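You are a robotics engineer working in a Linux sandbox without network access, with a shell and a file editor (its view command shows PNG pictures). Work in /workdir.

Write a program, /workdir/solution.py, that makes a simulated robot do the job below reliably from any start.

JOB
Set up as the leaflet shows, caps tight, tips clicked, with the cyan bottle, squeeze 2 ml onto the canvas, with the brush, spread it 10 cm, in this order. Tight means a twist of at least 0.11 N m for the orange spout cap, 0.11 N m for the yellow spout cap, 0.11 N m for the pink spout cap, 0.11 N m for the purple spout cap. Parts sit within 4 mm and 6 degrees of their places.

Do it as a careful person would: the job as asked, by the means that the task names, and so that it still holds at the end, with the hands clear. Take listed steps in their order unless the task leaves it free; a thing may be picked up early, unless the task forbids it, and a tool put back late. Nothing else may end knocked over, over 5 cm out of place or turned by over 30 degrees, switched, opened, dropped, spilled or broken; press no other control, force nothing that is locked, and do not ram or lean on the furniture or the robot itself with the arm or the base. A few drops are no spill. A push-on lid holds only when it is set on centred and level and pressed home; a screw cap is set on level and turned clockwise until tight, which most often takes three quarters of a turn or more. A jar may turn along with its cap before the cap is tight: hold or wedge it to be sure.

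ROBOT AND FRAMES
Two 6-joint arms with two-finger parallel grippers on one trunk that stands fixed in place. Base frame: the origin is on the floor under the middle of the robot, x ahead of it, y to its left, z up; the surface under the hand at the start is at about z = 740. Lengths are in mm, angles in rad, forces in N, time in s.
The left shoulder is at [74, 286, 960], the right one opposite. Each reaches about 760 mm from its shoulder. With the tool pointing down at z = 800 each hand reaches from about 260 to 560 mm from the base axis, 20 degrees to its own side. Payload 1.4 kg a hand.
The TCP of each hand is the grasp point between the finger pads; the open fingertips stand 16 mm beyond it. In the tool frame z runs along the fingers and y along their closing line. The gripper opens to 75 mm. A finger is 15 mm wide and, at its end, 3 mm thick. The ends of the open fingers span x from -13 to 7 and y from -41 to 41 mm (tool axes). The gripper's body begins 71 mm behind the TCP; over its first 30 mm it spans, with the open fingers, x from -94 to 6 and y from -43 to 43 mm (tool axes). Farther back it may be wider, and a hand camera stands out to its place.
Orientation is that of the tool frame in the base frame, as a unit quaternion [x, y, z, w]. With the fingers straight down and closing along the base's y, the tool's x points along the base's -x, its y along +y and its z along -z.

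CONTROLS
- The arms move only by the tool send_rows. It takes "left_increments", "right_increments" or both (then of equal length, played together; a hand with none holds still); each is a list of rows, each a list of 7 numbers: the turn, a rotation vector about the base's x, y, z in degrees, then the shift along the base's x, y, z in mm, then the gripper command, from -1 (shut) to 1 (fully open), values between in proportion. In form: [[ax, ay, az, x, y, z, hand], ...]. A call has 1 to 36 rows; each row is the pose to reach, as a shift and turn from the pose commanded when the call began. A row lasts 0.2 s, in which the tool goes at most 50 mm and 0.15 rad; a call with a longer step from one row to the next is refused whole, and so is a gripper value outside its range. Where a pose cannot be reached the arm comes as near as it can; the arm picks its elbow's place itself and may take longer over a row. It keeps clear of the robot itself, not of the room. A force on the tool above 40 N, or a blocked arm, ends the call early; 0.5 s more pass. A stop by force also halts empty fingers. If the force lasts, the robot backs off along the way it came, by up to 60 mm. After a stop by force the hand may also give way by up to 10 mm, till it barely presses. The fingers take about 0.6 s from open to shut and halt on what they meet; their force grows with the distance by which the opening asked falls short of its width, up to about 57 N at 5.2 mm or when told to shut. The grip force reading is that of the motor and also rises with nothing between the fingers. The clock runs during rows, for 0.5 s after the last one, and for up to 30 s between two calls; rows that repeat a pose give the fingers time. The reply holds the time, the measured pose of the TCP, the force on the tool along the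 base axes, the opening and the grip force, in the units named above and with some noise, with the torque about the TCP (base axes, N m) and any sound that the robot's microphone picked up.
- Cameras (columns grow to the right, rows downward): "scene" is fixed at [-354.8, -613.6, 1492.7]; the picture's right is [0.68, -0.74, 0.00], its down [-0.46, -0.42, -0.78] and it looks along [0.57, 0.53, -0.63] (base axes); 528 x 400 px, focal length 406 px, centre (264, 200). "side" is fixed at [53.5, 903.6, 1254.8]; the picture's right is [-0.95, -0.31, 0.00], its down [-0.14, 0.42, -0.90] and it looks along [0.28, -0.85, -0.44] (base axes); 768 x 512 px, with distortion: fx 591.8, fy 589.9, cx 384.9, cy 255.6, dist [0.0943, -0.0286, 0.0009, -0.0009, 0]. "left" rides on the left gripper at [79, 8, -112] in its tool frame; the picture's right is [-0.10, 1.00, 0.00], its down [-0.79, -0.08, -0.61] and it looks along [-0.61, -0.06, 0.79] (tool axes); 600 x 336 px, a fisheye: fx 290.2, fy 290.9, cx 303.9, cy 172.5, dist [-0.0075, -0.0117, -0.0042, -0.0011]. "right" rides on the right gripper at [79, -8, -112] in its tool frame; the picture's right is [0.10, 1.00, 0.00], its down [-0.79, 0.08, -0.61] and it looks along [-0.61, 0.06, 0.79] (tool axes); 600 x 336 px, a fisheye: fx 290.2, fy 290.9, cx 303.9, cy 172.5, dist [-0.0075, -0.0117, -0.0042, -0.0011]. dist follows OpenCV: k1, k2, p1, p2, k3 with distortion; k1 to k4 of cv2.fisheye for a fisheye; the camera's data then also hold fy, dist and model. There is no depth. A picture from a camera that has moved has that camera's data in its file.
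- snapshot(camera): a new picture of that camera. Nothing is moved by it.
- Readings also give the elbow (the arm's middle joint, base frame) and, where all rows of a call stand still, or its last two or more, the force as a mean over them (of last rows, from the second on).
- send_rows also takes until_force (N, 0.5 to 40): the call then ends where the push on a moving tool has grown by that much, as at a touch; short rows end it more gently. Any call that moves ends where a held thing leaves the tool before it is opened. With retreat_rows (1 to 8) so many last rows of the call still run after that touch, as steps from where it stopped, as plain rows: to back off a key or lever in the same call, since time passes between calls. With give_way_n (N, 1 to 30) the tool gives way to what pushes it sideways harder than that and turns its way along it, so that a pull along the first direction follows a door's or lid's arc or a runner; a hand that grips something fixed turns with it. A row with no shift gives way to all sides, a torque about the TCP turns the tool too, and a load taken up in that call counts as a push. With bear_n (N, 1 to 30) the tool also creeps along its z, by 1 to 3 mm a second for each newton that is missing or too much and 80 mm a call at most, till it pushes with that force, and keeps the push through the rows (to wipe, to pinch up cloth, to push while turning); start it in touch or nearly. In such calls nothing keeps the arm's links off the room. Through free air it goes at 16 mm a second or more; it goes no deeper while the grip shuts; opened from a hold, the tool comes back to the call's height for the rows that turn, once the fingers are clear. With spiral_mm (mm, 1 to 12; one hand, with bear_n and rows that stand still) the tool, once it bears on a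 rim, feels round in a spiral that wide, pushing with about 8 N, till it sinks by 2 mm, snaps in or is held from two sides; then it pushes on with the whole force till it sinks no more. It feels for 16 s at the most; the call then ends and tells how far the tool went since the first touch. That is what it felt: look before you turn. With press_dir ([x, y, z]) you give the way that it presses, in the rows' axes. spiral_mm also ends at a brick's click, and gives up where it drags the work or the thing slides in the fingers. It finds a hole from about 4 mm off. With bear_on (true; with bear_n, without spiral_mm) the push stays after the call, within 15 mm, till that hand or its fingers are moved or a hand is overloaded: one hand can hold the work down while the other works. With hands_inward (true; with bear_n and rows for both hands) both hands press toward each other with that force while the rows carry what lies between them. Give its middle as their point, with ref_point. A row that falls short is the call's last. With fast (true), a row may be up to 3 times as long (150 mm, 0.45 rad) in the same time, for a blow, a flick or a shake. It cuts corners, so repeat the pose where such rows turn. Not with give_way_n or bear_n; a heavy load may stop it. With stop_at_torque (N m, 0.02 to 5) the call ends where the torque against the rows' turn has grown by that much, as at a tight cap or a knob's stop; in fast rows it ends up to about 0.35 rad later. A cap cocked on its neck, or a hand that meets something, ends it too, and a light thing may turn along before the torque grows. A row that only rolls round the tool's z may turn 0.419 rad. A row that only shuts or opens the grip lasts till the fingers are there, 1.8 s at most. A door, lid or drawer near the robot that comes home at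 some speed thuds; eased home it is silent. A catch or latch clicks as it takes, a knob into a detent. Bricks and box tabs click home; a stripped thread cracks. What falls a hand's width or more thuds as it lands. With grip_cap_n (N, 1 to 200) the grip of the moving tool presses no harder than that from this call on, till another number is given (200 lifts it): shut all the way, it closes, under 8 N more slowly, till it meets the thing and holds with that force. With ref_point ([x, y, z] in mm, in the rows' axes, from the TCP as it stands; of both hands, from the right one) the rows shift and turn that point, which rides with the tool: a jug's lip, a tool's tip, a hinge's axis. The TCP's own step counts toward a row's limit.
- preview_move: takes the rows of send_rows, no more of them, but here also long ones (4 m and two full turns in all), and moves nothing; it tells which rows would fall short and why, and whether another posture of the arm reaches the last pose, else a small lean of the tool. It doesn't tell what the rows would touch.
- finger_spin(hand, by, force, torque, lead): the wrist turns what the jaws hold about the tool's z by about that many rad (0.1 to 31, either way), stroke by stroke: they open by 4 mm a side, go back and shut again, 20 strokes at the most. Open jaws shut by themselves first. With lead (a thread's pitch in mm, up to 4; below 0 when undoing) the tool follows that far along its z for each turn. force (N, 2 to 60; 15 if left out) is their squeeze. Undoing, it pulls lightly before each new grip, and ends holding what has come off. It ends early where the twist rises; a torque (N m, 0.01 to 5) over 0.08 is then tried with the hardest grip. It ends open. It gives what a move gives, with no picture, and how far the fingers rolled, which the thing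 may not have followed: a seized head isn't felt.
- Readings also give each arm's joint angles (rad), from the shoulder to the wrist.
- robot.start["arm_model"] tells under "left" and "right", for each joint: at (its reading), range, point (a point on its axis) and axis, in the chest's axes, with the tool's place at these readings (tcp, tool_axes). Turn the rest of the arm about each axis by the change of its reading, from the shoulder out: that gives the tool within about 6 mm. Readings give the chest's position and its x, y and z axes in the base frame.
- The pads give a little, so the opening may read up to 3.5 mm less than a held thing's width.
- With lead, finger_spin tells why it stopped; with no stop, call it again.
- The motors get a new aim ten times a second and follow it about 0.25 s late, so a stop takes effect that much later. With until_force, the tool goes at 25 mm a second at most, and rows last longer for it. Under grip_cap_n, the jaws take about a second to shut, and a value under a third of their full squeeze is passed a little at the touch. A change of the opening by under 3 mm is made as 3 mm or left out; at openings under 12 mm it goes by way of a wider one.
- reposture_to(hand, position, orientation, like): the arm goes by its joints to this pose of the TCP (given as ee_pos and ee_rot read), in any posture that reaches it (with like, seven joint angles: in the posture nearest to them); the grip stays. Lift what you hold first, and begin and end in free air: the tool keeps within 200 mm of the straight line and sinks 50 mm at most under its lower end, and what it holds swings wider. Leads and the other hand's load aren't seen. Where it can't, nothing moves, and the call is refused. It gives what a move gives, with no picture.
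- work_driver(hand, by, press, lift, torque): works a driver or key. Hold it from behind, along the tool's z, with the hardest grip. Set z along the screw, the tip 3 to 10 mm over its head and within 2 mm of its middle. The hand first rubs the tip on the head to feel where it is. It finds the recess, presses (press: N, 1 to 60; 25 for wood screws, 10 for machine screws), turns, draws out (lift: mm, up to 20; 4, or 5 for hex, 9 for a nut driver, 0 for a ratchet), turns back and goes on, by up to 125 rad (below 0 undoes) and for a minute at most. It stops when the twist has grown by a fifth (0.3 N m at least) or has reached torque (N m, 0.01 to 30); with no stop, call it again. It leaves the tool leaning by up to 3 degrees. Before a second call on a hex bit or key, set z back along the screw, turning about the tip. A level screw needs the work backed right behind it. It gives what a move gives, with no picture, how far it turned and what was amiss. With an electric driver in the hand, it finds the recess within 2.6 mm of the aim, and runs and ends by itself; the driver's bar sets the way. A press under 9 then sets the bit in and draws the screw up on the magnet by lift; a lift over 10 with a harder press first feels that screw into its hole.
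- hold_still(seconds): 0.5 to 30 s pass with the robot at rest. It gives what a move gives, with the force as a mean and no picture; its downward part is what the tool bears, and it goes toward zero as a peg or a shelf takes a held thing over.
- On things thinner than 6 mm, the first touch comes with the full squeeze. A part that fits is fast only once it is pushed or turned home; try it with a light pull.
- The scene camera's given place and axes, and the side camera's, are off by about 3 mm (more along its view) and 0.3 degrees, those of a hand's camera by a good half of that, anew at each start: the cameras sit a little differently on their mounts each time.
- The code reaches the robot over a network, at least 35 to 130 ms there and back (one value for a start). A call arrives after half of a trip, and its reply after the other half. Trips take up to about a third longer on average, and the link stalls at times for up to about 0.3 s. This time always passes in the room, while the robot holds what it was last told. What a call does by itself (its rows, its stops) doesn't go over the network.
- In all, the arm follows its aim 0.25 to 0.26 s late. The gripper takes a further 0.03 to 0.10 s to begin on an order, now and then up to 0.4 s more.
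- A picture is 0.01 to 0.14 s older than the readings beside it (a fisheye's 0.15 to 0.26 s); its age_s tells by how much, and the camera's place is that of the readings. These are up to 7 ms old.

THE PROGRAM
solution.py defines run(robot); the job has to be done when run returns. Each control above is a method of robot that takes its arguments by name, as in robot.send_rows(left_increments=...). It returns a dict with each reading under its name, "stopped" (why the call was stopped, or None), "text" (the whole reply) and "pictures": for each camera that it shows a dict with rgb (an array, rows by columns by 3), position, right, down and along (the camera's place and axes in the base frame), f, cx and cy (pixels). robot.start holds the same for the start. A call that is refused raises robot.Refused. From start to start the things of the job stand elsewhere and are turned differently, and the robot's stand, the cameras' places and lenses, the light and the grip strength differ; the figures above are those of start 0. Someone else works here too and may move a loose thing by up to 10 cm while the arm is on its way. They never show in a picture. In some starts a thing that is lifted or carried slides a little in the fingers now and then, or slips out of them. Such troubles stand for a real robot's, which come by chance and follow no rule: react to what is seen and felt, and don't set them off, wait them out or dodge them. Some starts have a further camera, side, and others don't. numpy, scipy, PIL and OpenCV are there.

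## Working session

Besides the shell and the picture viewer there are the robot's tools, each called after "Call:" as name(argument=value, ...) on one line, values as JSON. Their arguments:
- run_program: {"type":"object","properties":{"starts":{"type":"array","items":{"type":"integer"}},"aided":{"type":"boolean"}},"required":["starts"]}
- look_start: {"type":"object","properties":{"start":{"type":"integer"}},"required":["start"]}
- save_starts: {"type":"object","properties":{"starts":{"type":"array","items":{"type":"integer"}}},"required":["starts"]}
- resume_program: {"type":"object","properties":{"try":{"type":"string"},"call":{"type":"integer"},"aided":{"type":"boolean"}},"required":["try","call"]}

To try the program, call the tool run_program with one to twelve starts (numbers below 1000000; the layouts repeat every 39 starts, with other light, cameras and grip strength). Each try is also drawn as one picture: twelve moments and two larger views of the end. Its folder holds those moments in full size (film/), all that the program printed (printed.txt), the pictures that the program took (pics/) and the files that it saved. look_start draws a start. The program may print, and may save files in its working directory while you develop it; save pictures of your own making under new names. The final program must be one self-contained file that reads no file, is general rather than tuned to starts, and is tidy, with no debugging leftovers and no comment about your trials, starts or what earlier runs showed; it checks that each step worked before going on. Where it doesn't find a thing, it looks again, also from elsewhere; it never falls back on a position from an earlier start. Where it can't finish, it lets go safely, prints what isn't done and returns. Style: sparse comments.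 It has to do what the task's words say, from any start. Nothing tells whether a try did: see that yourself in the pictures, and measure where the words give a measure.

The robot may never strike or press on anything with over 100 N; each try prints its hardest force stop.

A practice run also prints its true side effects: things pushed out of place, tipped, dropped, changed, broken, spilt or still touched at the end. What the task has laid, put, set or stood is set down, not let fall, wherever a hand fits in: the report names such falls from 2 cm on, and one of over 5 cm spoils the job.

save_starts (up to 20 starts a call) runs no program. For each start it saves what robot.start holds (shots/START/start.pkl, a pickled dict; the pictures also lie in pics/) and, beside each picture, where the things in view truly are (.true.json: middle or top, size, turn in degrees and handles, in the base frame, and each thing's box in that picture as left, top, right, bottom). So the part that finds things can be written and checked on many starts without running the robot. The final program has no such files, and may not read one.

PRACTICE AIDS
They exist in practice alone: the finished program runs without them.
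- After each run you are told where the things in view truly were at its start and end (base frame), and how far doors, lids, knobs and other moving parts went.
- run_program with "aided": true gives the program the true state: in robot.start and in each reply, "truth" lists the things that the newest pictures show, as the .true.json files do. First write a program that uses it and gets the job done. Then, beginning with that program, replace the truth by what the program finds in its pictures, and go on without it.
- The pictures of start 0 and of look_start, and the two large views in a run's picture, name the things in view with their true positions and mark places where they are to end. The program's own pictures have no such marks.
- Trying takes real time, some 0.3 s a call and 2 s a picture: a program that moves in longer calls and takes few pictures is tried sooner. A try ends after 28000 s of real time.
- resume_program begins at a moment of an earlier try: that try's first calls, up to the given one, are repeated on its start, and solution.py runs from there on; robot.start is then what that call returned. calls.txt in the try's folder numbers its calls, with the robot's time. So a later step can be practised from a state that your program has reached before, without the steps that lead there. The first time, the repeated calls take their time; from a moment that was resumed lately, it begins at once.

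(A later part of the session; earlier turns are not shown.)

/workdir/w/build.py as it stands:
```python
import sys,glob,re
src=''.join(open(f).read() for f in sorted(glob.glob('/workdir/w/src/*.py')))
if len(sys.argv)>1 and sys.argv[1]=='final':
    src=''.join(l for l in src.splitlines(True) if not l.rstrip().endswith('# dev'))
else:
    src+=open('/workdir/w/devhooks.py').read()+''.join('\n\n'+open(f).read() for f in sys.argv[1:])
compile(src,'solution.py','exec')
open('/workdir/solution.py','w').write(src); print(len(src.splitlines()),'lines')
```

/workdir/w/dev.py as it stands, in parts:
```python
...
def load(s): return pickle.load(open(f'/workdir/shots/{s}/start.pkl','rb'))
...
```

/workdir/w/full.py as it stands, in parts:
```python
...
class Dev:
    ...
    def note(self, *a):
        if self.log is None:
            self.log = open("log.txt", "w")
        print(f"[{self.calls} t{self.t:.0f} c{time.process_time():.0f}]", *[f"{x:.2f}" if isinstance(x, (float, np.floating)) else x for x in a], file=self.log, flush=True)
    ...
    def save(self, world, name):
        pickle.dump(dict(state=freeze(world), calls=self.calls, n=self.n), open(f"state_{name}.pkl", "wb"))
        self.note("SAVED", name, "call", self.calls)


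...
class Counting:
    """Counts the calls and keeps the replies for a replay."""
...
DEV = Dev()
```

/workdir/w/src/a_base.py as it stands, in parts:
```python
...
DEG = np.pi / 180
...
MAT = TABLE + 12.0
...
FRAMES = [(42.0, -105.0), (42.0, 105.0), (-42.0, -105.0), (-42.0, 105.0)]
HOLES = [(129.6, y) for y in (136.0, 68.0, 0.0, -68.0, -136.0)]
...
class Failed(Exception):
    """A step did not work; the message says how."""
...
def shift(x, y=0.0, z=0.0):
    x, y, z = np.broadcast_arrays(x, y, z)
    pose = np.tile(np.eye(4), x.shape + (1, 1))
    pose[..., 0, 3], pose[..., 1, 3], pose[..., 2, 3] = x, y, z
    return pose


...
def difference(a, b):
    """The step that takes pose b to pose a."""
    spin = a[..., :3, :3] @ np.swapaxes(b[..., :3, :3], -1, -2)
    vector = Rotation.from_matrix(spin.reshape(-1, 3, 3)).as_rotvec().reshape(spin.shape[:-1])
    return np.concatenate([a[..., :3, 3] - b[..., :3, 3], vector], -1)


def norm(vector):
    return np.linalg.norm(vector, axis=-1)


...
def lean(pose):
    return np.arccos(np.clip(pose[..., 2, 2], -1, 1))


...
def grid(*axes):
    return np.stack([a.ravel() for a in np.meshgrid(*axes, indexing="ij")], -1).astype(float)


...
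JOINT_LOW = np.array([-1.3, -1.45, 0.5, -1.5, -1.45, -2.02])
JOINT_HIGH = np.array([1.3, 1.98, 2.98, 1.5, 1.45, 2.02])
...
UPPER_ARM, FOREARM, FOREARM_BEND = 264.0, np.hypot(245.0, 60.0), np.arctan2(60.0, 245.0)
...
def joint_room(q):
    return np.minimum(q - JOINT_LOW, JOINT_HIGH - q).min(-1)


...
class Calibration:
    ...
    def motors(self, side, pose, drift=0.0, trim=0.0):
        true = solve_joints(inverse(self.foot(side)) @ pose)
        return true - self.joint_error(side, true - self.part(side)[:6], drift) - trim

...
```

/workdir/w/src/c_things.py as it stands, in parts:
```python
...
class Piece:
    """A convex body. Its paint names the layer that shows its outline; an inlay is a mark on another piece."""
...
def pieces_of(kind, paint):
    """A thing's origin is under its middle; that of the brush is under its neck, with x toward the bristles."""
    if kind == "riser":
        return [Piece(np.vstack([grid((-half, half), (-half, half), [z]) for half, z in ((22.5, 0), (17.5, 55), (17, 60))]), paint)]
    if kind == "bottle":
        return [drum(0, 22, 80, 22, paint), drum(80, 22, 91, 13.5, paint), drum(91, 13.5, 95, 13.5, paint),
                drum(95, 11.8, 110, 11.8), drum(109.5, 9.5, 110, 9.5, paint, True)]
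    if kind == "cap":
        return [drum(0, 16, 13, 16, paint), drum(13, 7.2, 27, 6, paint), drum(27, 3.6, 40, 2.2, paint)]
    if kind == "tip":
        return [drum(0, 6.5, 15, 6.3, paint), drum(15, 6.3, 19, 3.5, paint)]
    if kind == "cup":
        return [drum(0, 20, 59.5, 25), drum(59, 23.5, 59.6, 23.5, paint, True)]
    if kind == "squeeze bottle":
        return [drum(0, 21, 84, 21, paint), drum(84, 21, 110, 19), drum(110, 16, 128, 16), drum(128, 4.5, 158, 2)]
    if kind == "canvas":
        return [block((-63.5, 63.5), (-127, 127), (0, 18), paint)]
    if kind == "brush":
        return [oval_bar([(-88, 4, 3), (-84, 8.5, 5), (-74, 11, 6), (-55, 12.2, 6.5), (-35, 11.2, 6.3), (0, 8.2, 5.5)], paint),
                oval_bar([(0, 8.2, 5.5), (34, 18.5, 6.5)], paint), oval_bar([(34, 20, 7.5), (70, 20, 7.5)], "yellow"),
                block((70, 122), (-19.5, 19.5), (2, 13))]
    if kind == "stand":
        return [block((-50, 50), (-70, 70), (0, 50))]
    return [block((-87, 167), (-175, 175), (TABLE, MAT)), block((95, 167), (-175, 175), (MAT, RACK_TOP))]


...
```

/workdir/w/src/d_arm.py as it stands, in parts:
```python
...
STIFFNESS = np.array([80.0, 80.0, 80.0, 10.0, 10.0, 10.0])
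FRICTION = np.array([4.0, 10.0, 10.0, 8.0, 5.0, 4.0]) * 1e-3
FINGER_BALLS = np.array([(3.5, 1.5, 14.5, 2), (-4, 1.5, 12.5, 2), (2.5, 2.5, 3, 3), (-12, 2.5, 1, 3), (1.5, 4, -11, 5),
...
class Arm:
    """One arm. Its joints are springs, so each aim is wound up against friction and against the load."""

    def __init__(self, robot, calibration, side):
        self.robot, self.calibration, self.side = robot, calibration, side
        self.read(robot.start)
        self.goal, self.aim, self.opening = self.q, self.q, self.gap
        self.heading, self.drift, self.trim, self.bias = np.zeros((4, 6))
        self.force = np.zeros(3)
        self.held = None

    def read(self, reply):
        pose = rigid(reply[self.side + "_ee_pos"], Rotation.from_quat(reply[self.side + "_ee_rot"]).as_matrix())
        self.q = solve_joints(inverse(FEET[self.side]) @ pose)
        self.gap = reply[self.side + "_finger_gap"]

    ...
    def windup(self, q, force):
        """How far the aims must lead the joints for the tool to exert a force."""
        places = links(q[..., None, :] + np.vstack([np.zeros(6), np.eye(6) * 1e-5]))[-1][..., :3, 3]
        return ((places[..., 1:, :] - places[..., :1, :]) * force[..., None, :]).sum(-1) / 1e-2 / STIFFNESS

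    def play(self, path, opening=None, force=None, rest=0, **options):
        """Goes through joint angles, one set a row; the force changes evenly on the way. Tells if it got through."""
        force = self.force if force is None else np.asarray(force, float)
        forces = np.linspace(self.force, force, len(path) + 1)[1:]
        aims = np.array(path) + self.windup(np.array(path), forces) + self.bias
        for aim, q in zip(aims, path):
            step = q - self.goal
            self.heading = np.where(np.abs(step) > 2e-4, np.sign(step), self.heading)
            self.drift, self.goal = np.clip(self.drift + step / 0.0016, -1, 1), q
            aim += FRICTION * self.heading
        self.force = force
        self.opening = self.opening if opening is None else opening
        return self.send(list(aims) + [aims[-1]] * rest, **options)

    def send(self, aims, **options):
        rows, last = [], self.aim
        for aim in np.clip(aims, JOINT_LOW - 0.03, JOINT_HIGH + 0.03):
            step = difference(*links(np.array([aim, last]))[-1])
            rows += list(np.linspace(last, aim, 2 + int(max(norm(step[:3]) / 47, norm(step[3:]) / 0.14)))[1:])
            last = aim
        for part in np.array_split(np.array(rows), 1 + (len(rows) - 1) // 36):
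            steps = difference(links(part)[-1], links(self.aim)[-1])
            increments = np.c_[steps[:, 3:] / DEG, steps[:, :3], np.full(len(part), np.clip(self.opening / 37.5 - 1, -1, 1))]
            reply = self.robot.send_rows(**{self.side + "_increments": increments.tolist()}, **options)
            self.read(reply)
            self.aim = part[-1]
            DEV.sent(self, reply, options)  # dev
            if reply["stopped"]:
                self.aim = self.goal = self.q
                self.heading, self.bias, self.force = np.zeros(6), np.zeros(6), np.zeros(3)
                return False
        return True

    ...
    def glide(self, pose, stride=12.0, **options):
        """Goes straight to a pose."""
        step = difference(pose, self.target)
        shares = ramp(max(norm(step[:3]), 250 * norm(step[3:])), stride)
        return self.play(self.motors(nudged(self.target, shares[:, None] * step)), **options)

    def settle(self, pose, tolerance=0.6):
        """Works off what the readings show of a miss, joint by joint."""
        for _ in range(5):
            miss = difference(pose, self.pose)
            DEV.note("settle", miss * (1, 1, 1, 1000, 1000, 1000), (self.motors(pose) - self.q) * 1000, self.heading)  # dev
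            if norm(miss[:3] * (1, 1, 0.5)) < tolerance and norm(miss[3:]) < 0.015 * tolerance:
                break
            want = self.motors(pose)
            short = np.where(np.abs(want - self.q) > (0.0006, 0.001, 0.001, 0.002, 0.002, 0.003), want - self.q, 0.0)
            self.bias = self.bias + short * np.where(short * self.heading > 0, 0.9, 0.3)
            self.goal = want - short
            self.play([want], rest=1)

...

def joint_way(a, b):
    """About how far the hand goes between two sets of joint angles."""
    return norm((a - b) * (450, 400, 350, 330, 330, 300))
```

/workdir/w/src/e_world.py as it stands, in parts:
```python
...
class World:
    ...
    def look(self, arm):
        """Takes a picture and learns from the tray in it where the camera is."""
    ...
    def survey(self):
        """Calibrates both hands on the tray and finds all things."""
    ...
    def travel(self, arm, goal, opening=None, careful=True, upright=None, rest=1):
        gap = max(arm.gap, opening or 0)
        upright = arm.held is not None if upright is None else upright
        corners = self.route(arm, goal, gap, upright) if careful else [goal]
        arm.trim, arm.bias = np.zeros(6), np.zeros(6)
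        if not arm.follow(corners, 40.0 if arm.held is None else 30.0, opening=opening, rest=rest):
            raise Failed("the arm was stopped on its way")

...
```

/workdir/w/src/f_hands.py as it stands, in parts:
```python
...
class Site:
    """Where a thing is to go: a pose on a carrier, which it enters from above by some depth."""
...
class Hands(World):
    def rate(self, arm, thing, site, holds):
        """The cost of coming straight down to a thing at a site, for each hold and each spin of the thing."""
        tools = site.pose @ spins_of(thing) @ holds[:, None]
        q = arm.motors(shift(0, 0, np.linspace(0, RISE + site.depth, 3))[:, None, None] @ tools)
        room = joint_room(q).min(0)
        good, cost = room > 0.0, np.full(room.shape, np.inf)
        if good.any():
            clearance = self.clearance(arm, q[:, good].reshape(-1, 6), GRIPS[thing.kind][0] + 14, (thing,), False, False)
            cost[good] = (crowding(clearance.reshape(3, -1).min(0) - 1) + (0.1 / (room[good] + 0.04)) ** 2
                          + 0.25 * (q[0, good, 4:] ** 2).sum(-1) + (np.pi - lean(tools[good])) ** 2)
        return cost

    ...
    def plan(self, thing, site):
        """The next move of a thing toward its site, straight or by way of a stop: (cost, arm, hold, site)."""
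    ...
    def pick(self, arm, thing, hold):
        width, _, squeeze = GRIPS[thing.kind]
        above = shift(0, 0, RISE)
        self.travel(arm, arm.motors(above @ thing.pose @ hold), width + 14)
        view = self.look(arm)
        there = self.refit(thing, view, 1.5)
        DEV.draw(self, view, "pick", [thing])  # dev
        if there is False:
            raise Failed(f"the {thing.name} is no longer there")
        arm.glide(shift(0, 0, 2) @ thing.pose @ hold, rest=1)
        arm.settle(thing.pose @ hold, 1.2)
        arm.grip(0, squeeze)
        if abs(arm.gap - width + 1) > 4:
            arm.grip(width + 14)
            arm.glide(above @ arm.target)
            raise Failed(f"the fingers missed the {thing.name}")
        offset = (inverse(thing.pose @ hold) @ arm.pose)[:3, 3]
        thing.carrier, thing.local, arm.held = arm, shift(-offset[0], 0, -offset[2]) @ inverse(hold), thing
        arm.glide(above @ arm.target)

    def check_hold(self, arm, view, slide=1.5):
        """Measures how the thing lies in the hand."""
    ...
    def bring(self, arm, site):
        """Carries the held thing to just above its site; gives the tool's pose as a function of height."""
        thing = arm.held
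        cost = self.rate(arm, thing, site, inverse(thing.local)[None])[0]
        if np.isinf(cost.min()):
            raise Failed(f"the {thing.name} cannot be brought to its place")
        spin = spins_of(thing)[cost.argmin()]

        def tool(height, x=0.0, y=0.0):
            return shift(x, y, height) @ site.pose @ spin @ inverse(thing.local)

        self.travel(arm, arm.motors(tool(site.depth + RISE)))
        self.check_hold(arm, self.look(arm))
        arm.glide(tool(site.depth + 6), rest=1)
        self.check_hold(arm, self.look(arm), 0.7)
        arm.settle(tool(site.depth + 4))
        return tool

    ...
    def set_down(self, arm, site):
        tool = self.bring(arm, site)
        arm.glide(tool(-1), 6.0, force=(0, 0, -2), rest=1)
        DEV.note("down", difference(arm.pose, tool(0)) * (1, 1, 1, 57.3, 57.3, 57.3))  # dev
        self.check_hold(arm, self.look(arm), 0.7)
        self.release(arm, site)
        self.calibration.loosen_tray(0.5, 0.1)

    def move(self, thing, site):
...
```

```bash
cd /workdir/w; python - <<'E'
p='src/d_arm.py'; s=open(p).read()
s=s.replace('FRICTION = np.array([4.0, 10.0, 10.0, 8.0, 5.0, 4.0]) * 1e-3','FRICTION = np.array([4.5, 11.0, -11.0, 9.0, -5.0, 4.5]) * 1e-3')
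s=s.replace('''"""One arm. Its joints are springs, so each aim is wound up against friction and against the load."""''','''"""One arm. Its joints are springs with friction, so a force is made by aiming them past their goals."""''')
s=s.replace("self.heading, self.drift, self.trim, self.bias = np.zeros((4, 6))","self.drift, self.trim, self.bias = np.zeros((3, 6))")
old=s[s.index('    def play(self'):s.index('    def send(self')]
s=s.replace(old,'''    def play(self, path, opening=None, force=None, rest=0, **options):
        """Goes through joint angles, one set a row; the force changes evenly on the way. Tells if it got through."""
        path, force = np.array(path), self.force if force is None else np.asarray(force, float)
        if joint_room(path).min() < min(joint_room(self.goal), 0) - 0.01:
            raise Failed("a place is out of reach")
        aims = path + self.windup(path, np.linspace(self.force, force, len(path) + 1)[1:]) + self.bias
        for q in path:
            self.drift, self.goal = np.clip(self.drift + (q - self.goal) / 0.0016, -1, 1), q
        self.force = force
        self.opening = self.opening if opening is None else opening
        return self.send(list(aims) + [aims[-1]] * rest, **options)

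''')
s=s.replace("self.heading, self.bias, self.force = np.zeros(6), np.zeros(6), np.zeros(3)","self.bias, self.force = np.zeros(6), np.zeros(3)")
old=s[s.index('    def settle(self'):s.index('def joint_way')]
s=s.replace(old,'''    def settle(self, pose):
        """Goes to a near pose with a fading wiggle, which takes the friction out of the joints."""
        self.drift = np.zeros(6)
        want = self.motors(pose)
        lead = 1 + int(joint_way(self.goal, want) / 10)
        path = np.vstack([np.linspace(self.goal, want, lead + 1)[1:], np.tile(want, (11, 1))])
        wiggle = np.r_[np.zeros(lead - 1), np.linspace(2.3, 0.5, 11) * (-1) ** np.arange(11), 0]
        self.goal = want
        if self.send(path + self.windup(path, self.force) + self.bias + np.outer(wiggle, FRICTION)):
            miss = difference(pose, self.pose)
            DEV.note("settle", miss * (1, 1, 1, 1000, 1000, 1000))  # dev
            if norm(miss[:3]) < 8:
                self.bias = self.bias + 0.5 * (want - self.q)

    def grip(self, opening, squeeze=None):
        self.opening = opening
        return self.send([self.aim], **({} if squeeze is None else {"grip_cap_n": squeeze}))


''')
open(p,'w').write(s)
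p='src/a_base.py'; s=open(p).read()
s=s.replace('''    return np.minimum(q - JOINT_LOW, JOINT_HIGH - q).min(-1)
''','''    """How far the joints are from their stops; a nearly straight elbow counts by the tilt of the hand it allows."""
    stretch = (511.6 - 516.0 * np.cos((q[..., 2] - FOREARM_BEND) / 2)) / 240
    return np.minimum(np.minimum(q - JOINT_LOW, JOINT_HIGH - q).min(-1), stretch)
''')
open(p,'w').write(s)
p='src/c_things.py'; s=open(p).read()
s=s.replace('''        return [Piece(np.vstack([grid((-half, half), (-half, half), [z]) for half, z in ((22.5, 0), (17.5, 55), (17, 60))]), paint)]''',
'''        levels = (22.5, 0), (17.6, 55), (17.3, 58.5), (15.8, 60)
        return [Piece(np.vstack([grid((-half, half), (-half, half), [z]) for half, z in levels]), paint)]''')
open(p,'w').write(s)
p='src/e_world.py'; s=open(p).read()
s=s.replace("arm.trim, arm.bias = np.zeros(6), np.zeros(6)","arm.trim = np.zeros(6)")
open(p,'w').write(s)
p='src/f_hands.py'; s=open(p).read()
s=s.replace("(0.1 / (room[good] + 0.04)) ** 2","(0.12 / (room[good] + 0.02)) ** 2")
s=s.replace('''        arm.glide(shift(0, 0, 2) @ thing.pose @ hold, rest=1)
        arm.settle(thing.pose @ hold, 1.2)
''','''        arm.settle(shift(0, 0, 6) @ thing.pose @ hold)
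        arm.glide(shift(0, 0, -2.5) @ thing.pose @ hold, 4.0)
        DEV.note("at grasp", difference(thing.pose @ hold, arm.pose)[:3])  # dev
''')
s=s.replace('''        arm.glide(tool(site.depth + 6), rest=1)
        self.check_hold(arm, self.look(arm), 0.7)
        arm.settle(tool(site.depth + 4))
''','''        for _ in range(4):
            arm.settle(tool(site.depth + 5))
            self.check_hold(arm, self.look(arm), 0.5)
            miss = difference(thing.pose, site.pose)
            DEV.note("hover", miss[:3], lean(thing.pose) / DEG)  # dev
            if norm(miss[:2]) < 0.6:
                break
''')
s=s.replace("arm.glide(tool(-1), 6.0, force=(0, 0, -2), rest=1)","arm.glide(tool(-3), 4.0, force=(0, 0, -1.5), rest=1)")
s=s.replace("        self.check_hold(arm, self.look(arm), 0.7)\n        self.release","        self.check_hold(arm, self.look(arm), 1.0)\n        self.release")
open(p,'w').write(s)
E
cat > x2.py <<'E'
def run(robot):
    w = Hands(Counting(robot)); w.survey()
    todo = list(w.risers)
    for x, y in FRAMES:
        site = Site(w.tray, shift(x, y, MAT), 5)
        t = min(todo, key=lambda t: w.plan(t, site)[0]); todo.remove(t)
        w.move(t, site)
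    DEV.save(w, "risers")
    for t, (x, y) in zip(w.bottles, HOLES):
        w.move(t, Site(w.tray, shift(x, y, MAT), 24))
    DEV.save(w, "bottles")
E
python build.py x2.py
```

```text
1439 lines
```

Call:
run_program(starts=[0,1,2])

```text
start 0: the program crashed; ended at 324 s after 151 calls; force stops 0; side effects: none; picture: runs/012_start0/film.png
truly, at the start (base frame, mm): stool riser middle [231.0, 431.0, 770.0], turned -58.0 degrees; stool riser middle [282.0, 268.0, 770.0], turned -108.0 degrees; stool riser middle [311.0, 349.0, 770.0], turned 72.0 degrees; stool riser middle [321.0, 455.0, 770.0], turned 154.0 degrees; canvas middle [460.0, 335.0, 799.0], turned -90.0 degrees; short orange bottle middle [313.0, -545.0, 795.0], turned -40.0 degrees; short yellow bottle middle [398.0, -519.0, 795.0], turned -51.0 degrees; short pink bottle middle [431.0, -245.0, 795.0], turned 34.0 degrees; short purple bottle middle [326.0, -455.0, 795.0], turned -96.0 degrees; small drip cup middle [424.0, -338.0, 770.0], turned 16.0 degrees; orange spout cap middle [219.0, -121.0, 760.0], turned 81.0 degrees; orange spout tip middle [492.0, -219.0, 749.0], turned 100.0 degrees; yellow spout cap middle [542.0, -370.0, 760.0], turned 168.0 degrees; yellow spout tip middle [536.0, -257.0, 749.0], turned 67.0 degrees; pink spout cap middle [241.0, -281.0, 760.0], turned 160.0 degrees; pink spout tip middle [220.0, -212.0, 749.0], turned -64.0 degrees
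truly, at the end (base frame, mm): stool riser middle [337.0, 105.0, 787.0], turned -90.0 degrees; stool riser middle [420.0, 105.0, 784.0], turned -90.0 degrees; stool riser middle [336.0, -106.0, 787.0], turned 1.0 degrees; stool riser middle [421.0, -106.0, 787.0], turned 0.0 degrees; canvas middle [460.0, 335.0, 799.0], turned -90.0 degrees; short orange bottle middle [507.0, 136.0, 809.0], turned 60.0 degrees; short yellow bottle middle [398.0, -518.0, 795.0], turned -51.0 degrees; short pink bottle middle [431.0, -245.0, 795.0], turned 34.0 degrees; short purple bottle middle [326.0, -455.0, 795.0], turned -96.0 degrees; small drip cup middle [424.0, -338.0, 770.0], turned 16.0 degrees; orange spout cap middle [219.0, -121.0, 760.0], turned 81.0 degrees; orange spout tip middle [492.0, -219.0, 749.0], turned 100.0 degrees; yellow spout cap middle [542.0, -370.0, 760.0], turned 168.0 degrees; yellow spout tip middle [536.0, -257.0, 749.0], turned 67.0 degrees; pink spout cap middle [241.0, -281.0, 760.0], turned 160.0 degrees; pink spout tip middle [220.0, -212.0, 749.0], turned -64.0 degrees
Traceback (most recent call last):
  File "solution.py", line 1438, in run
    w.move(t, Site(w.tray, shift(x, y, MAT), 24))
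    ~~~~~~^^^^^^^^^^^^^^^^^^^^^^^^^^^^^^^^^^^^^^^
  File "solution.py", line 1333, in move
    self.pick(arm, thing, hold)
    ~~~~~~~~~^^^^^^^^^^^^^^^^^^
  File "solution.py", line 1268, in pick
    raise Failed(f"the fingers missed the {thing.name}")
<run_path>.Failed: the fingers missed the yellow bottle

start 1: the program crashed; ended at 300 s after 146 calls; force stops 0; side effects: none; picture: runs/012_start1/film.png
truly, at the start (base frame, mm): stool riser middle [427.0, 491.0, 770.0], turned -129.0 degrees; stool riser middle [424.0, 570.0, 770.0], turned 57.0 degrees; stool riser middle [367.0, 272.0, 770.0], turned 168.0 degrees; stool riser middle [440.0, 320.0, 770.0], turned 60.0 degrees; canvas middle [560.0, 385.0, 799.0], turned -90.0 degrees; short orange bottle middle [548.0, -437.0, 795.0], turned -68.0 degrees; short yellow bottle middle [400.0, -487.0, 795.0], turned -136.0 degrees; short pink bottle middle [364.0, -237.0, 795.0], turned -160.0 degrees; short purple bottle middle [344.0, -370.0, 795.0], turned -87.0 degrees; small drip cup middle [323.0, -457.0, 770.0], turned 76.0 degrees; orange spout cap middle [346.0, -111.0, 760.0], turned -173.0 degrees; orange spout tip middle [419.0, -281.0, 749.0], turned 124.0 degrees; yellow spout cap middle [399.0, -161.0, 760.0], turned 172.0 degrees; yellow spout tip middle [659.0, -169.0, 749.0], turned 133.0 degrees; pink spout cap middle [503.0, -207.0, 760.0], turned 29.0 degrees; pink spout tip middle [625.0, -245.0, 749.0], turned -27.0 degrees
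truly, at the end (base frame, mm): stool riser middle [435.0, -54.0, 784.0], turned -180.0 degrees; stool riser middle [523.0, 155.0, 787.0], turned 0.0 degrees; stool riser middle [519.0, -54.0, 784.0], turned -180.0 degrees; stool riser middle [436.0, 155.0, 784.0], turned 90.0 degrees; canvas middle [560.0, 385.0, 799.0], turned -90.0 degrees; short orange bottle middle [608.0, 186.0, 809.0], turned -17.0 degrees; short yellow bottle middle [400.0, -487.0, 795.0], turned -136.0 degrees; short pink bottle middle [364.0, -237.0, 795.0], turned -160.0 degrees; short purple bottle middle [344.0, -370.0, 795.0], turned -87.0 degrees; small drip cup middle [323.0, -457.0, 770.0], turned 76.0 degrees; orange spout cap middle [346.0, -111.0, 760.0], turned -173.0 degrees; orange spout tip middle [419.0, -281.0, 749.0], turned 124.0 degrees; yellow spout cap middle [399.0, -161.0, 760.0], turned 172.0 degrees; yellow spout tip middle [659.0, -169.0, 749.0], turned 133.0 degrees; pink spout cap middle [503.0, -207.0, 760.0], turned 29.0 degrees; pink spout tip middle [625.0, -245.0, 749.0], turned -27.0 degrees
Traceback (most recent call last):
  File "solution.py", line 1438, in run
    w.move(t, Site(w.tray, shift(x, y, MAT), 24))
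    ~~~~~~^^^^^^^^^^^^^^^^^^^^^^^^^^^^^^^^^^^^^^^
  File "solution.py", line 1335, in move
    view = self.look_at(arm, thing, TABLE + 110)
  File "solution.py", line 1060, in look_at
    raise Failed(f"the {thing.name} cannot be looked at")
<run_path>.Failed: the orange bottle cannot be looked at

start 2: the program crashed; ended at 340 s after 166 calls; force stops 0; side effects: none; picture: runs/012_start2/film.png
truly, at the start (base frame, mm): stool riser middle [383.0, 445.0, 770.0], turned 1.0 degrees; stool riser middle [398.0, 336.0, 770.0], turned 157.0 degrees; stool riser middle [374.0, 550.0, 770.0], turned 41.0 degrees; stool riser middle [491.0, 447.0, 770.0], turned 158.0 degrees; canvas middle [610.0, 435.0, 799.0], turned -90.0 degrees; short orange bottle middle [589.0, -232.0, 795.0], turned -17.0 degrees; short yellow bottle middle [686.0, -338.0, 795.0], turned 10.0 degrees; short pink bottle middle [392.0, -367.0, 795.0], turned 79.0 degrees; short purple bottle middle [343.0, -288.0, 795.0], turned 52.0 degrees; small drip cup middle [756.0, -166.0, 770.0], turned -3.0 degrees; orange spout cap middle [558.0, -390.0, 760.0], turned -116.0 degrees; orange spout tip middle [417.0, -88.0, 749.0], turned -79.0 degrees; yellow spout cap middle [479.0, -453.0, 760.0], turned 70.0 degrees; yellow spout tip middle [498.0, -272.0, 749.0], turned 165.0 degrees; pink spout cap middle [609.0, -152.0, 760.0], turned 121.0 degrees; pink spout tip middle [358.0, -103.0, 749.0], turned 170.0 degrees
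truly, at the end (base frame, mm): stool riser middle [486.0, -5.0, 784.0], turned 0.0 degrees; stool riser middle [569.0, 205.0, 784.0], turned -180.0 degrees; stool riser middle [570.0, -6.0, 787.0], turned 0.0 degrees; stool riser middle [486.0, 204.0, 784.0], turned 179.0 degrees; canvas middle [610.0, 435.0, 799.0], turned -90.0 degrees; short orange bottle middle [689.0, 213.0, 800.0], turned 44.0 degrees; short yellow bottle middle [686.0, -338.0, 795.0], turned 10.0 degrees; short pink bottle middle [392.0, -367.0, 795.0], turned 79.0 degrees; short purple bottle middle [343.0, -288.0, 795.0], turned 52.0 degrees; small drip cup middle [756.0, -166.0, 770.0], turned -3.0 degrees; orange spout cap middle [558.0, -390.0, 760.0], turned -116.0 degrees; orange spout tip middle [417.0, -88.0, 749.0], turned -79.0 degrees; yellow spout cap middle [479.0, -453.0, 760.0], turned 70.0 degrees; yellow spout tip middle [498.0, -272.0, 749.0], turned 165.0 degrees; pink spout cap middle [609.0, -152.0, 760.0], turned 121.0 degrees; pink spout tip middle [358.0, -103.0, 749.0], turned 170.0 degrees
Traceback (most recent call last):
  File "solution.py", line 1438, in run
    w.move(t, Site(w.tray, shift(x, y, MAT), 24))
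    ~~~~~~^^^^^^^^^^^^^^^^^^^^^^^^^^^^^^^^^^^^^^^
  File "solution.py", line 1333, in move
    self.pick(arm, thing, hold)
    ~~~~~~~~~^^^^^^^^^^^^^^^^^^
  File "solution.py", line 1268, in pick
    raise Failed(f"the fingers missed the {thing.name}")
<run_path>.Failed: the fingers missed the yellow bottle
```

```bash
cd /workdir/runs; for s in 0 1; do echo == $s; sed -n '/SAVED\|plan riser/,$p' 012_start$s/log.txt | grep -E "down|placed [ro]|hold |hover|at grasp" | cut -d']' -f2- | cut -c1-80; done; echo; sed -n '/SAVED/,$p' 012_start0/log.txt | cut -c1-200 | grep -v "tray 0\|view "
```

```text
== 0
 at grasp [-0.95 -0.6  -0.76]
 hold riser 0.89 64.00 [ 0.75  0.11 -0.32 -0.22  0.24  0.22] [0.19 0.9  0.48 1.1
 hold riser 0.97 64.00 [ 0.21  0.05 -0.1  -0.16  0.12  0.15] [0.18 0.5  0.29 0.4
 hover [-1.19  0.52  9.94] 0.10
 hold riser 0.96 64.00 [ 0.19 -0.12 -0.12 -0.04  0.13  0.02] [0.18 0.49 0.29 0.4
 hover [0.08 0.46 9.29] 0.17
 down [-0.12 -2.1   4.61 -0.14 -0.33  0.07]
 hold riser 0.96 64.00 [ 1.46 -0.49 -0.52  0.07  0.89 -0.11] [0.2  0.78 0.45 0.8
 placed riser [  0.27  -5.28   0.09   0.01  -0.   -91.08]
 at grasp [-2.16 -0.36  0.23]
 hold riser 1.00 54.00 [ 0.01  0.16  0.81  0.11  0.75 -0.02] [0.5  0.19 0.93 0.2
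 hold riser 0.97 54.00 [-0.11  0.1   0.13  0.01 -0.11 -0.06] [0.32 0.2  0.4  0.1
 hover [ 1.49 -0.72 12.22] 0.41
 hold riser 0.97 54.00 [-0.1   0.02  0.06  0.   -0.04 -0.05] [0.32 0.2  0.4  0.1
 hover [ 0.06 -0.76 10.01] 0.09
 hold riser 0.98 54.00 [ 0.03 -0.09  0.05  0.01  0.06 -0.07] [0.32 0.2  0.4  0.1
 hover [-0.68  0.38  9.5 ] 0.12
 hold riser 0.95 54.00 [-0.1  -0.02  0.03  0.01 -0.01 -0.03] [0.32 0.2  0.4  0.2
 hover [0.36 0.37 9.6 ] 0.03
 down [-0.12 -0.01 -0.65 -0.02  0.    0.03]
 hold riser 0.94 54.00 [-1.79 -0.13  0.37  0.04 -1.72 -0.07] [0.43 0.18 0.71 0.2
 placed riser [ 0.15  0.39 -0.06 -0.   -0.   90.05]
 at grasp [-2.83 -0.79 -0.28]
 hold riser 0.88 59.00 [-0.1   0.    1.26 -0.07  0.11  0.12] [0.2  0.62 0.7  0.8
 hold riser 1.00 59.00 [ 0.09 -0.01 -0.03 -0.13  0.06  0.08] [0.19 0.4  0.34 0.4
 hover [-1.18  1.43  6.72] 0.38
 hold riser 1.00 59.00 [ 0.19 -0.01 -0.04 -0.04  0.15  0.01] [0.19 0.4  0.34 0.4
 hover [ 0.72 -0.43 11.64] 0.08
 hold riser 1.00 60.00 [ 0.04  0.06 -0.01 -0.04  0.06  0.04] [0.19 0.4  0.34 0.4
 hover [-0.69 -0.53 11.9 ] 0.15
 hold riser 1.00 60.00 [ 0.05 -0.07 -0.01  0.04  0.08  0.  ] [0.2  0.4  0.34 0.4
 hover [ 1.23 -0.06 11.27] 0.16
 down [ 0.11 -1.7   5.13 -0.6  -0.2   0.29]
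 hold riser 1.00 59.00 [-1.95  0.15  1.49 -0.16 -2.23  0.13] [0.23 0.67 0.55 0.7
 placed riser [-0.85 -3.55  0.06  0.01  0.    0.29]
 at grasp [-0.43 -0.47 -0.13]
 hold riser 0.74 54.00 [-2.64  0.01  0.02  0.07 -1.39  0.09] [0.71 0.19 0.95 0.2
 hold riser 0.75 52.00 [-1.3   0.02 -0.33 -0.03 -0.7  -0.04] [0.31 0.18 0.45 0.2
 hover [1.09 0.6  9.79] 0.64
 hold riser 0.75 52.00 [-0.15 -0.02 -0.01  0.03 -0.14  0.01] [0.3  0.18 0.45 0.2
 hover [0.4  0.08 9.38] 0.04
 down [ 3.06 -0.77  4.75 -0.28 -0.81 -0.29]
 hold riser 0.79 53.00 [1.45 0.2  0.02 0.05 0.8  0.02] [0.42 0.19 0.76 0.24 0.6 
 placed riser [-1.09  0.57  0.02  0.    0.    0.3 ]
 at grasp [-0.57  1.    0.97]
 hold orange bottle 0.87 69.00 [ 1.85 -1.19 -1.9   0.35  0.88 -0.4 ] [1.11 1.03 
 hold orange bottle 0.81 68.00 [ 0.39  0.1  -0.5   0.01  0.27  0.01] [0.65 0.61 
 hover [-2.43 -4.31 23.57] 1.34
 hold orange bottle 0.82 68.00 [ 0.33  0.01 -0.48  0.    0.24  0.01] [0.65 0.61 
 hover [-4.5  -4.14 23.87] 1.44
 hold orange bottle 0.82 68.00 [ 0.12  0.01 -0.18 -0.01  0.08  0.03] [0.65 0.61 
 hover [-2.6  -1.7  23.32] 1.00
 hold orange bottle 0.82 68.00 [ 0.1  -0.01 -0.2   0.02  0.1  -0.02] [0.65 0.61 
 hover [-2.08 -3.61 25.5 ] 1.08
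 down [ 0.12 -0.9  -0.96 -0.16  0.08  0.01]
 hold orange bottle 0.82 68.00 [ 0.47  0.1  -0.56 -0.06  0.22  0.06] [0.96 0.9  
 placed orange bottle [ 1.3   0.24  0.01 -0.   -0.   99.99]
 at grasp [-6.5   3.54 -8.44]
== 1
 at grasp [0.01 0.52 1.67]
 hold riser 0.80 65.00 [-0.94  0.14  1.98 -0.05 -0.33  0.08] [1.06 0.19 0.5  0.2
 hold riser 0.81 65.00 [-0.09 -0.11  0.13  0.03  0.03 -0.  ] [0.55 0.18 0.27 0.2
 hover [-0.93  1.58  8.58] 0.32
 hold riser 0.82 64.00 [-0.17 -0.01  0.13 -0.01  0.01  0.04] [0.55 0.18 0.27 0.2
 hover [ 0.05  0.65 10.54] 0.18
 hold riser 0.82 64.00 [-0.04  0.04  0.09 -0.05  0.06  0.06] [0.55 0.18 0.27 0.1
 hover [-0.86  0.3   7.09] 0.28
 hold riser 0.82 64.00 [ 0.03 -0.08  0.12  0.02  0.06 -0.02] [0.55 0.18 0.27 0.1
 hover [-0.33  1.02 10.16] 0.12
 down [ 0.86  1.88 -0.31  0.1  -0.16  0.25]
 hold riser 0.75 64.00 [ 0.23 -0.04  0.01 -0.01  0.46  0.01] [1.15 0.19 0.9  0.2
 placed riser [ 1.32  0.56 -0.13 -0.   -0.   91.1 ]
 at grasp [-0.19 -1.48 -2.12]
 hold riser 0.99 63.00 [ 1.05  0.06  1.09 -0.1   0.28  0.1 ] [0.76 0.2  0.55 0.1
 hold riser 0.99 63.00 [ 0.06  0.02 -0.29 -0.04  0.22  0.03] [0.45 0.19 0.31 0.1
 hover [-1.23  0.9   9.39] 0.40
 hold riser 0.99 63.00 [ 0.    0.   -0.13 -0.01  0.13  0.04] [0.45 0.19 0.31 0.1
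 hover [-0.74  0.88  9.54] 0.20
 hold riser 0.98 63.00 [ 0.01 -0.   -0.01  0.01  0.09  0.  ] [0.45 0.19 0.31 0.1
 hover [-0.3   0.77 10.76] 0.21
 hold riser 0.98 63.00 [-0.    0.07  0.03 -0.08  0.05  0.08] [0.45 0.19 0.31 0.1
 hover [ 1.19 -0.7  11.12] 0.09
 down [ 0.6  -0.58  5.55 -0.1  -0.44 -0.08]
 hold riser 0.98 63.00 [ 1.34  0.1  -0.72 -0.06  1.13  0.02] [0.66 0.19 0.45 0.1
 placed riser [ 2.71  0.04  0.07 -0.    0.    0.21]
 at grasp [-1.22 -0.71 -1.45]
 hold riser 0.95 64.00 [-0.2  -0.01  1.91 -0.05 -0.02  0.03] [0.93 0.19 0.53 0.2
 hold riser 0.78 64.00 [-0.01 -0.08  0.08  0.05  0.1  -0.06] [0.5  0.19 0.32 0.2
 hover [-1.29  1.47  9.86] 0.30
 hold riser 0.77 64.00 [ 0.02  0.08  0.04 -0.03  0.09 -0.01] [0.5  0.19 0.32 0.2
 hover [-1.27 -0.4   8.95] 0.26
 hold riser 0.78 64.00 [ 0.01 -0.04  0.02  0.03  0.08 -0.02] [0.5  0.18 0.32 0.2
 hover [-0.88  0.6   9.88] 0.14
 hold riser 0.79 64.00 [ 0.    0.04  0.16 -0.06  0.07  0.03] [0.5  0.18 0.32 0.1
 hover [ 1.07 -0.37 12.02] 0.10
 down [-1.28 -0.47 -0.49  0.26  0.11 -0.12]
 hold riser 0.74 62.00 [-4.21 -0.28 -0.58  0.04 -0.66 -0.06] [0.82 0.19 0.53 0.2
 placed riser [ 3.76  0.54 -0.05 -0.02  0.   -0.1 ]
 at grasp [-1.06  1.52 -0.68]
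 hold riser 0.89 57.00 [ 0.21 -0.28  1.3   0.22  0.87 -0.05] [0.57 0.21 0.81 0.2
 hold riser 0.80 57.00 [-0.12 -0.06  0.06  0.12  0.05  0.  ] [0.36 0.2  0.37 0.2
 hover [-0.58  0.44 10.25] 0.19
 hold riser 0.81 57.00 [-0.01  0.02  0.09  0.04  0.08  0.03] [0.36 0.2  0.37 0.2
 hover [ 0.57 -0.58  9.43] 0.34
 hold riser 0.79 57.00 [-0.05 -0.11  0.15  0.09  0.02 -0.02] [0.36 0.2  0.38 0.2
 hover [ 0.4   1.27 10.79] 0.07
 hold riser 0.81 57.00 [-0.07 -0.    0.09  0.    0.03  0.01] [0.36 0.2  0.37 0.2
 hover [ 0.28  0.57 10.2 ] 0.18
 down [-0.94 -1.04 -0.59  0.05 -0.05 -0.33]
 hold riser 0.86 58.00 [-2.41 -0.19 -0.29  0.12 -0.92 -0.07] [0.52 0.21 0.62 0.2
 placed riser [ 0.    0.25 -0.07 -0.   -0.02 90.15]
 at grasp [-0.44  1.37  0.15]
 hold orange bottle 0.98 64.00 [ 0.6  -0.33  0.63  0.08  0.39 -0.28] [0.97 0.91 
 hold orange bottle 0.96 65.00 [-0.02 -0.07 -0.08  0.01  0.09 -0.07] [0.63 0.6  
 hover [ 0.91  2.4  30.32] 0.13
 hold orange bottle 0.96 65.00 [-0.08  0.07  0.1  -0.02  0.    0.04] [0.63 0.6  
 hover [ 1.99  1.02 29.91] 0.19
 hold orange bottle 0.95 65.00 [-0.07  0.03  0.14 -0.02 -0.02  0.02] [0.64 0.6  
 hover [ 1.38  1.9  29.12] 0.35
 hold orange bottle 0.95 65.00 [-0.06 -0.01  0.21 -0.   -0.05 -0.02] [0.63 0.6  
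 hover [ 2.24  1.69 28.11] 0.29
 down [-0.46  0.52  5.66  0.11  0.07  0.02]
 hold orange bottle 0.97 65.00 [-0.32  0.17  1.32 -0.04 -0.38  0.09] [1.1  0.92 

[116 t247 c37] SAVED risers call 116
[116 t247 c37] plan orange bottle 2.00 right direct 50.00
[117 t251 c37]   sent l lag [ 4. -4. -3.  3.  3.  6.] miss [-1.5  1.5  1.1] gap 46.80 gf 0.00 F [0.8, -1.5, 0.1] T [0.0, 0.0, 0.03]  
[118 t255 c37]   sent r lag [-4. 10. -9. 10. -1. -7.] miss [-1.2 -1.3 -1.2] gap 10.10 gf 0.00 F [-1.4, 1.3, 0.0] T [0.01, -0.01, -0.03]  
[119 t255 c38] refit orange bottle 0.72 155.00 [-0.77  1.23  0.05 -0.    0.01  0.  ] [1.02 0.68]
[119 t255 c38] plan orange bottle 2.01 right direct 50.00
[120 t261 c38]   sent r lag [-4.  2.  6. -8.  3.  1.] miss [-1.1  0.  -1.9] gap 37.10 gf 0.10 F [-1.5, -0.1, 0.5] T [0.03, 0.02, 0.05]  
[121 t261 c38] refit orange bottle 0.83 58.00 [-1.15 -0.41 -0.01 -0.    0.    0.  ] [0.83 0.95]
[122 t265 c38]   sent r lag [-1. -5.  2.  1.  3.  0.] miss [0.  0.4 0.7] gap 37.10 gf 0.00 F [0.1, -0.4, -0.3] T [0.0, 0.02, 0.02]  
[122 t265 c38] settle [ 0.06  0.37  0.76  0.32 -3.46  1.62]
[123 t267 c38]   sent r lag [-0. -1.  7. -5.  3.  1.] miss [-0.7  1.1 -1.6] gap 37.10 gf 0.00 F [0.9, 0.1, 1.0] T [0.02, 0.03, -0.01]  
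[123 t267 c38] at grasp [-0.57  1.    0.97]
[124 t268 c38]   sent r lag [-2.  0.  0.  4.  1.  3.] miss [-1.   0.1 -1.2] gap 23.00 gf 27.50 F [0.05, -0.05, 1.15] T [0.15, 0.13, 0.04] {'grip_cap_n': 30.0} 
[125 t270 c38]   sent r lag [  2. -13.  -9. -17.  -1.   0.] miss [ 5.9 -4.3  9.2] gap 23.00 gf 27.80 F [0.2, 0.9, -3.9] T [-0.04, 0.0, -0.02]  
[126 t276 c38]   sent r lag [  5.  -4. -11. -14.  -1.  -1.] miss [ -35.2  451.3 -114.9] gap 23.00 gf 27.10 F [5.9, 0.5, 1.1] T [0.03, 0.09, -0.08]  
[127 t281 c38]   sent r lag [ -2. -17.  16. -43.   5.  -5.] miss [4.2 3.4 9.1] gap 23.00 gf 27.20 F [1.5, 0.9, -1.1] T [-0.03, 0.02, 0.0]  
[128 t281 c38] hold orange bottle 0.87 69.00 [ 1.85 -1.19 -1.9   0.35  0.88 -0.4 ] [1.11 1.03 0.39 0.6  0.65 0.3 ]
[129 t285 c38]   sent r lag [  3.  -7.  -2. -10.   2.   2.] miss [0.7 3.7 5.9] gap 23.00 gf 28.00 F [-4.0, -3.9, -1.4] T [0.04, -0.08, -0.05]  
[129 t285 c38] settle [  0.74   3.69   5.98  14.53 -12.09   2.29]
[130 t285 c38] hold orange bottle 0.81 68.00 [ 0.39  0.1  -0.5   0.01  0.27  0.01] [0.65 0.61 0.23 0.32 0.34 0.3 ]
[130 t285 c38] hover [-2.43 -4.31 23.57] 1.34
[131 t289 c38]   sent r lag [  1.  -5.  -9. -17.   1.  -3.] miss [3.3 2.8 5.4] gap 23.00 gf 27.50 F [1.2, 0.1, -0.7] T [-0.01, -0.03, -0.04]  
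[131 t289 c38] settle [  3.38   2.8    5.43  11.59 -17.57   1.85]
[132 t289 c38] hold orange bottle 0.82 68.00 [ 0.33  0.01 -0.48  0.    0.24  0.01] [0.65 0.61 0.23 0.32 0.34 0.3 ]
[132 t289 c38] hover [-4.5  -4.14 23.87] 1.44
[133 t292 c38]   sent r lag [ -2. -13.  -5. -17.   4.  -2.] miss [2.1 0.3 6. ] gap 23.00 gf 27.90 F [-1.4, -2.0, -1.4] T [-0.02, -0.03, 0.01]  
[133 t292 c38] settle [ 2.16  0.37  6.03 11.24 -9.7   0.06]
[134 t292 c38] hold orange bottle 0.82 68.00 [ 0.12  0.01 -0.18 -0.01  0.08  0.03] [0.65 0.61 0.23 0.32 0.34 0.3 ]
[134 t292 c38] hover [-2.6  -1.7  23.32] 1.00
[135 t295 c38]   sent r lag [ -1.  -9. -12. -23.   5.   1.] miss [2.3 2.5 3.9] gap 23.00 gf 27.30 F [-0.2, -0.1, -1.7] T [0.02, 0.0, -0.01]  
[135 t295 c38] settle [ 2.38  2.54  3.97 13.65 -8.48 -0.38]
[136 t295 c38] hold orange bottle 0.82 68.00 [ 0.1  -0.01 -0.2   0.02  0.1  -0.02] [0.65 0.61 0.23 0.32 0.34 0.3 ]
[136 t295 c39] hover [-2.08 -3.61 25.5 ] 1.08
[137 t298 c39]   sent r lag [ 1.  6.  3. -4.  3.  1.] miss [-0.3  0.9 -2. ] gap 23.00 gf 27.80 F [-0.6, -1.9, 0.7] T [-0.06, 0.01, -0.01]  
[137 t298 c39] down [ 0.12 -0.9  -0.96 -0.16  0.08  0.01]
[138 t298 c39] hold orange bottle 0.82 68.00 [ 0.47  0.1  -0.56 -0.06  0.22  0.06] [0.96 0.9  0.29 0.49 0.53 0.3 ]
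[139 t300 c39]   sent r lag [ 1.  6.  3. -4.  4.  1.] miss [-0.2  0.8 -2. ] gap 36.00 gf 0.10 F [-0.44, -0.3, 0.9] T [0.0, 0.0, 0.01]  
[140 t301 c39]   sent r lag [ -2. -12.   4.  -8.   4.  -1.] miss [-2.9 -4.  -5. ] gap 36.00 gf 0.00 F [-0.2, -0.3, -2.1] T [0.05, 0.01, 0.0]  
[141 t304 c39]   sent r lag [-1. -2. -4.  2.  1. -3.] miss [-3.3 -4.4 -6.4] gap 36.00 gf 0.10 F [-2.4, -2.8, -1.6] T [-0.01, -0.04, -0.04]  
[142 t304 c39] refit orange bottle 0.93 83.00 [ 0.94  1.46  0.01 -0.   -0.    0.  ] [1.29 1.33]
[142 t304 c39] placed orange bottle [ 1.3   0.24  0.01 -0.   -0.   99.99]
[142 t304 c39] plan yellow bottle 1.42 right direct 42.00
[143 t309 c39]   sent r lag [ -1.  -4. -11.   8.   2.  -2.] miss [-5.3  3.  -0.7] gap 36.00 gf 0.00 F [-1.1, 0.7, -0.1] T [-0.01, -0.01, 0.02]  
[144 t309 c39] refit yellow bottle 0.81 129.00 [ 0.07  0.02 -0.02 -0.02  0.    0.  ] [0.95 0.89]
[144 t309 c39] plan yellow bottle 1.42 right direct 42.00
[145 t314 c39]   sent r lag [ -1.   8.   5. -13.   3.  -3.] miss [ -5.8   3.5 -12.1] gap 36.00 gf 0.10 F [-0.8, 0.0, -0.1] T [0.02, 0.04, -0.02]  
[146 t314 c39] refit yellow bottle 0.88 94.00 [-0.2  -0.31 -0.12 -0.01  0.   -0.  ] [0.91 0.78]
[147 t318 c39]   sent r lag [-3. -3. -1. -1.  4. -1.] miss [-6.   3.1 -7. ] gap 36.00 gf 0.20 F [-1.3, -0.4, -0.8] T [0.0, -0.04, 0.02]  
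[147 t318 c39] settle [-5.98  3.11 -6.9  17.06 25.17 -1.43]
[148 t319 c39]   sent r lag [-2.  8.  2. -7.  3.  0.] miss [ -6.6   3.6 -11. ] gap 36.00 gf 0.00 F [-0.9, 1.2, 0.5] T [0.04, 0.05, 0.02]  
[148 t319 c39] at grasp [-6.5   3.54 -8.44]
[149 t321 c39]   sent r lag [-0.  6.  0.  4.  1. -3.] miss [ -7.8   4.8 -11.5] gap 0.00 gf 5.40 F [-0.11, 0.27, 0.78] T [0.02, 0.04, 0.0] {'grip_cap_n': 30.0} 
[150 t322 c39]   sent r lag [-2.  7. -2.  8.  2. -1.] miss [ -8.    4.6 -11.5] gap 38.20 gf 0.10 F [0.17, -0.2, 0.69] T [-0.01, -0.04, 0.01]  
[151 t324 c39]   sent r lag [  0. -10.  -3.   4.  -0.  -1.] miss [-5.5  3.3 -4.4] gap 38.20 gf 0.10 F [0.1, 0.2, -0.7] T [0.02, -0.02, -0.01]  
```

```bash
cd /workdir/w; cat truth.py; python - <<'E'
import json
d=json.load(open('/workdir/shots/0/pics/000_scene.true.json')) if __import__('os').path.exists('/workdir/shots/0/pics/000_scene.true.json') else None
print(json.dumps(d)[:1500])
E
```

```text
import json,glob
import numpy as np
def truth(s):
    T={}
    for f in sorted(glob.glob(f'/workdir/shots/{s}/pics/*.true.json')):
        for t in json.load(open(f))['things']:
            T[(t['name'],tuple(t['centre']))]=t
    return list(T.values())
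if __name__=='__main__':
    import collections
    A=collections.defaultdict(list)
    for s in range(39):
        T=truth(s)
        for t in T: A[t['name']].append(t['centre']+t['size']+[t['yaw'],t['tilt']])
        print(s,len(T))
    for k,v in A.items():
        v=np.array(v); print(k,len(v),v.min(0),v.max(0))
    print([t for t in truth(1) if set(t)-{'name','centre','size','yaw','tilt','foot_top_z','box'}])
{"time_s": 0.0, "things": [{"name": "stool riser", "centre": [231.0, 431.0, 770.0], "size": [45.0, 45.0, 60.0], "yaw": -58.0, "tilt": 0, "foot_top_z": [740.0, 800.0], "box": [148, 144, 163, 160]}, {"name": "stool riser", "centre": [282.0, 268.0, 770.0], "size": [45.0, 45.0, 60.0], "yaw": -108.0, "tilt": 0, "foot_top_z": [740.0, 800.0], "box": [189, 156, 207, 180]}, {"name": "stool riser", "centre": [311.0, 349.0, 770.0], "size": [45.0, 45.0, 60.0], "yaw": 72.0, "tilt": 0, "foot_top_z": [740.0, 800.0], "box": [180, 143, 195, 167]}, {"name": "stool riser", "centre": [321.0, 455.0, 770.0], "size": [45.0, 45.0, 60.0], "yaw": 154.0, "tilt": 0, "foot_top_z": [740.0, 800.0], "box": [164, 132, 179, 154]}, {"name": "canvas", "centre": [460.0, 335.0, 799.0], "size": [254.0, 127.0, 18.0], "yaw": -90.0, "tilt": 0, "foot_top_z": [790.0, 808.0], "box": [186, 113, 262, 154]}, {"name": "short orange bottle", "centre": [313.0, -545.0, 795.0], "size": [44.0, 44.0, 110.0], "yaw": -40.0, "tilt": 0, "foot_top_z": [740.0, 850.0], "box": [438, 278, 471, 322]}, {"name": "short yellow bottle", "centre": [398.0, -519.0, 795.0], "size": [44.0, 44.0, 110.0], "yaw": -51.0, "tilt": 0, "foot_top_z": [740.0, 850.0], "box": [443, 249, 474, 289]}, {"name": "short pink bottle", "centre": [431.0, -245.0, 795.0], "size": [44.0, 44.0, 110.0], "yaw": 34.0, "tilt": 0, "foot_top_z": [740.0, 850.0], "box":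 [354, 191, 373, 226]}, {"name": "short purple bottle", "centre": [326.0, -455.0, 795.0], "size": [44.0, 44.0, 11
```

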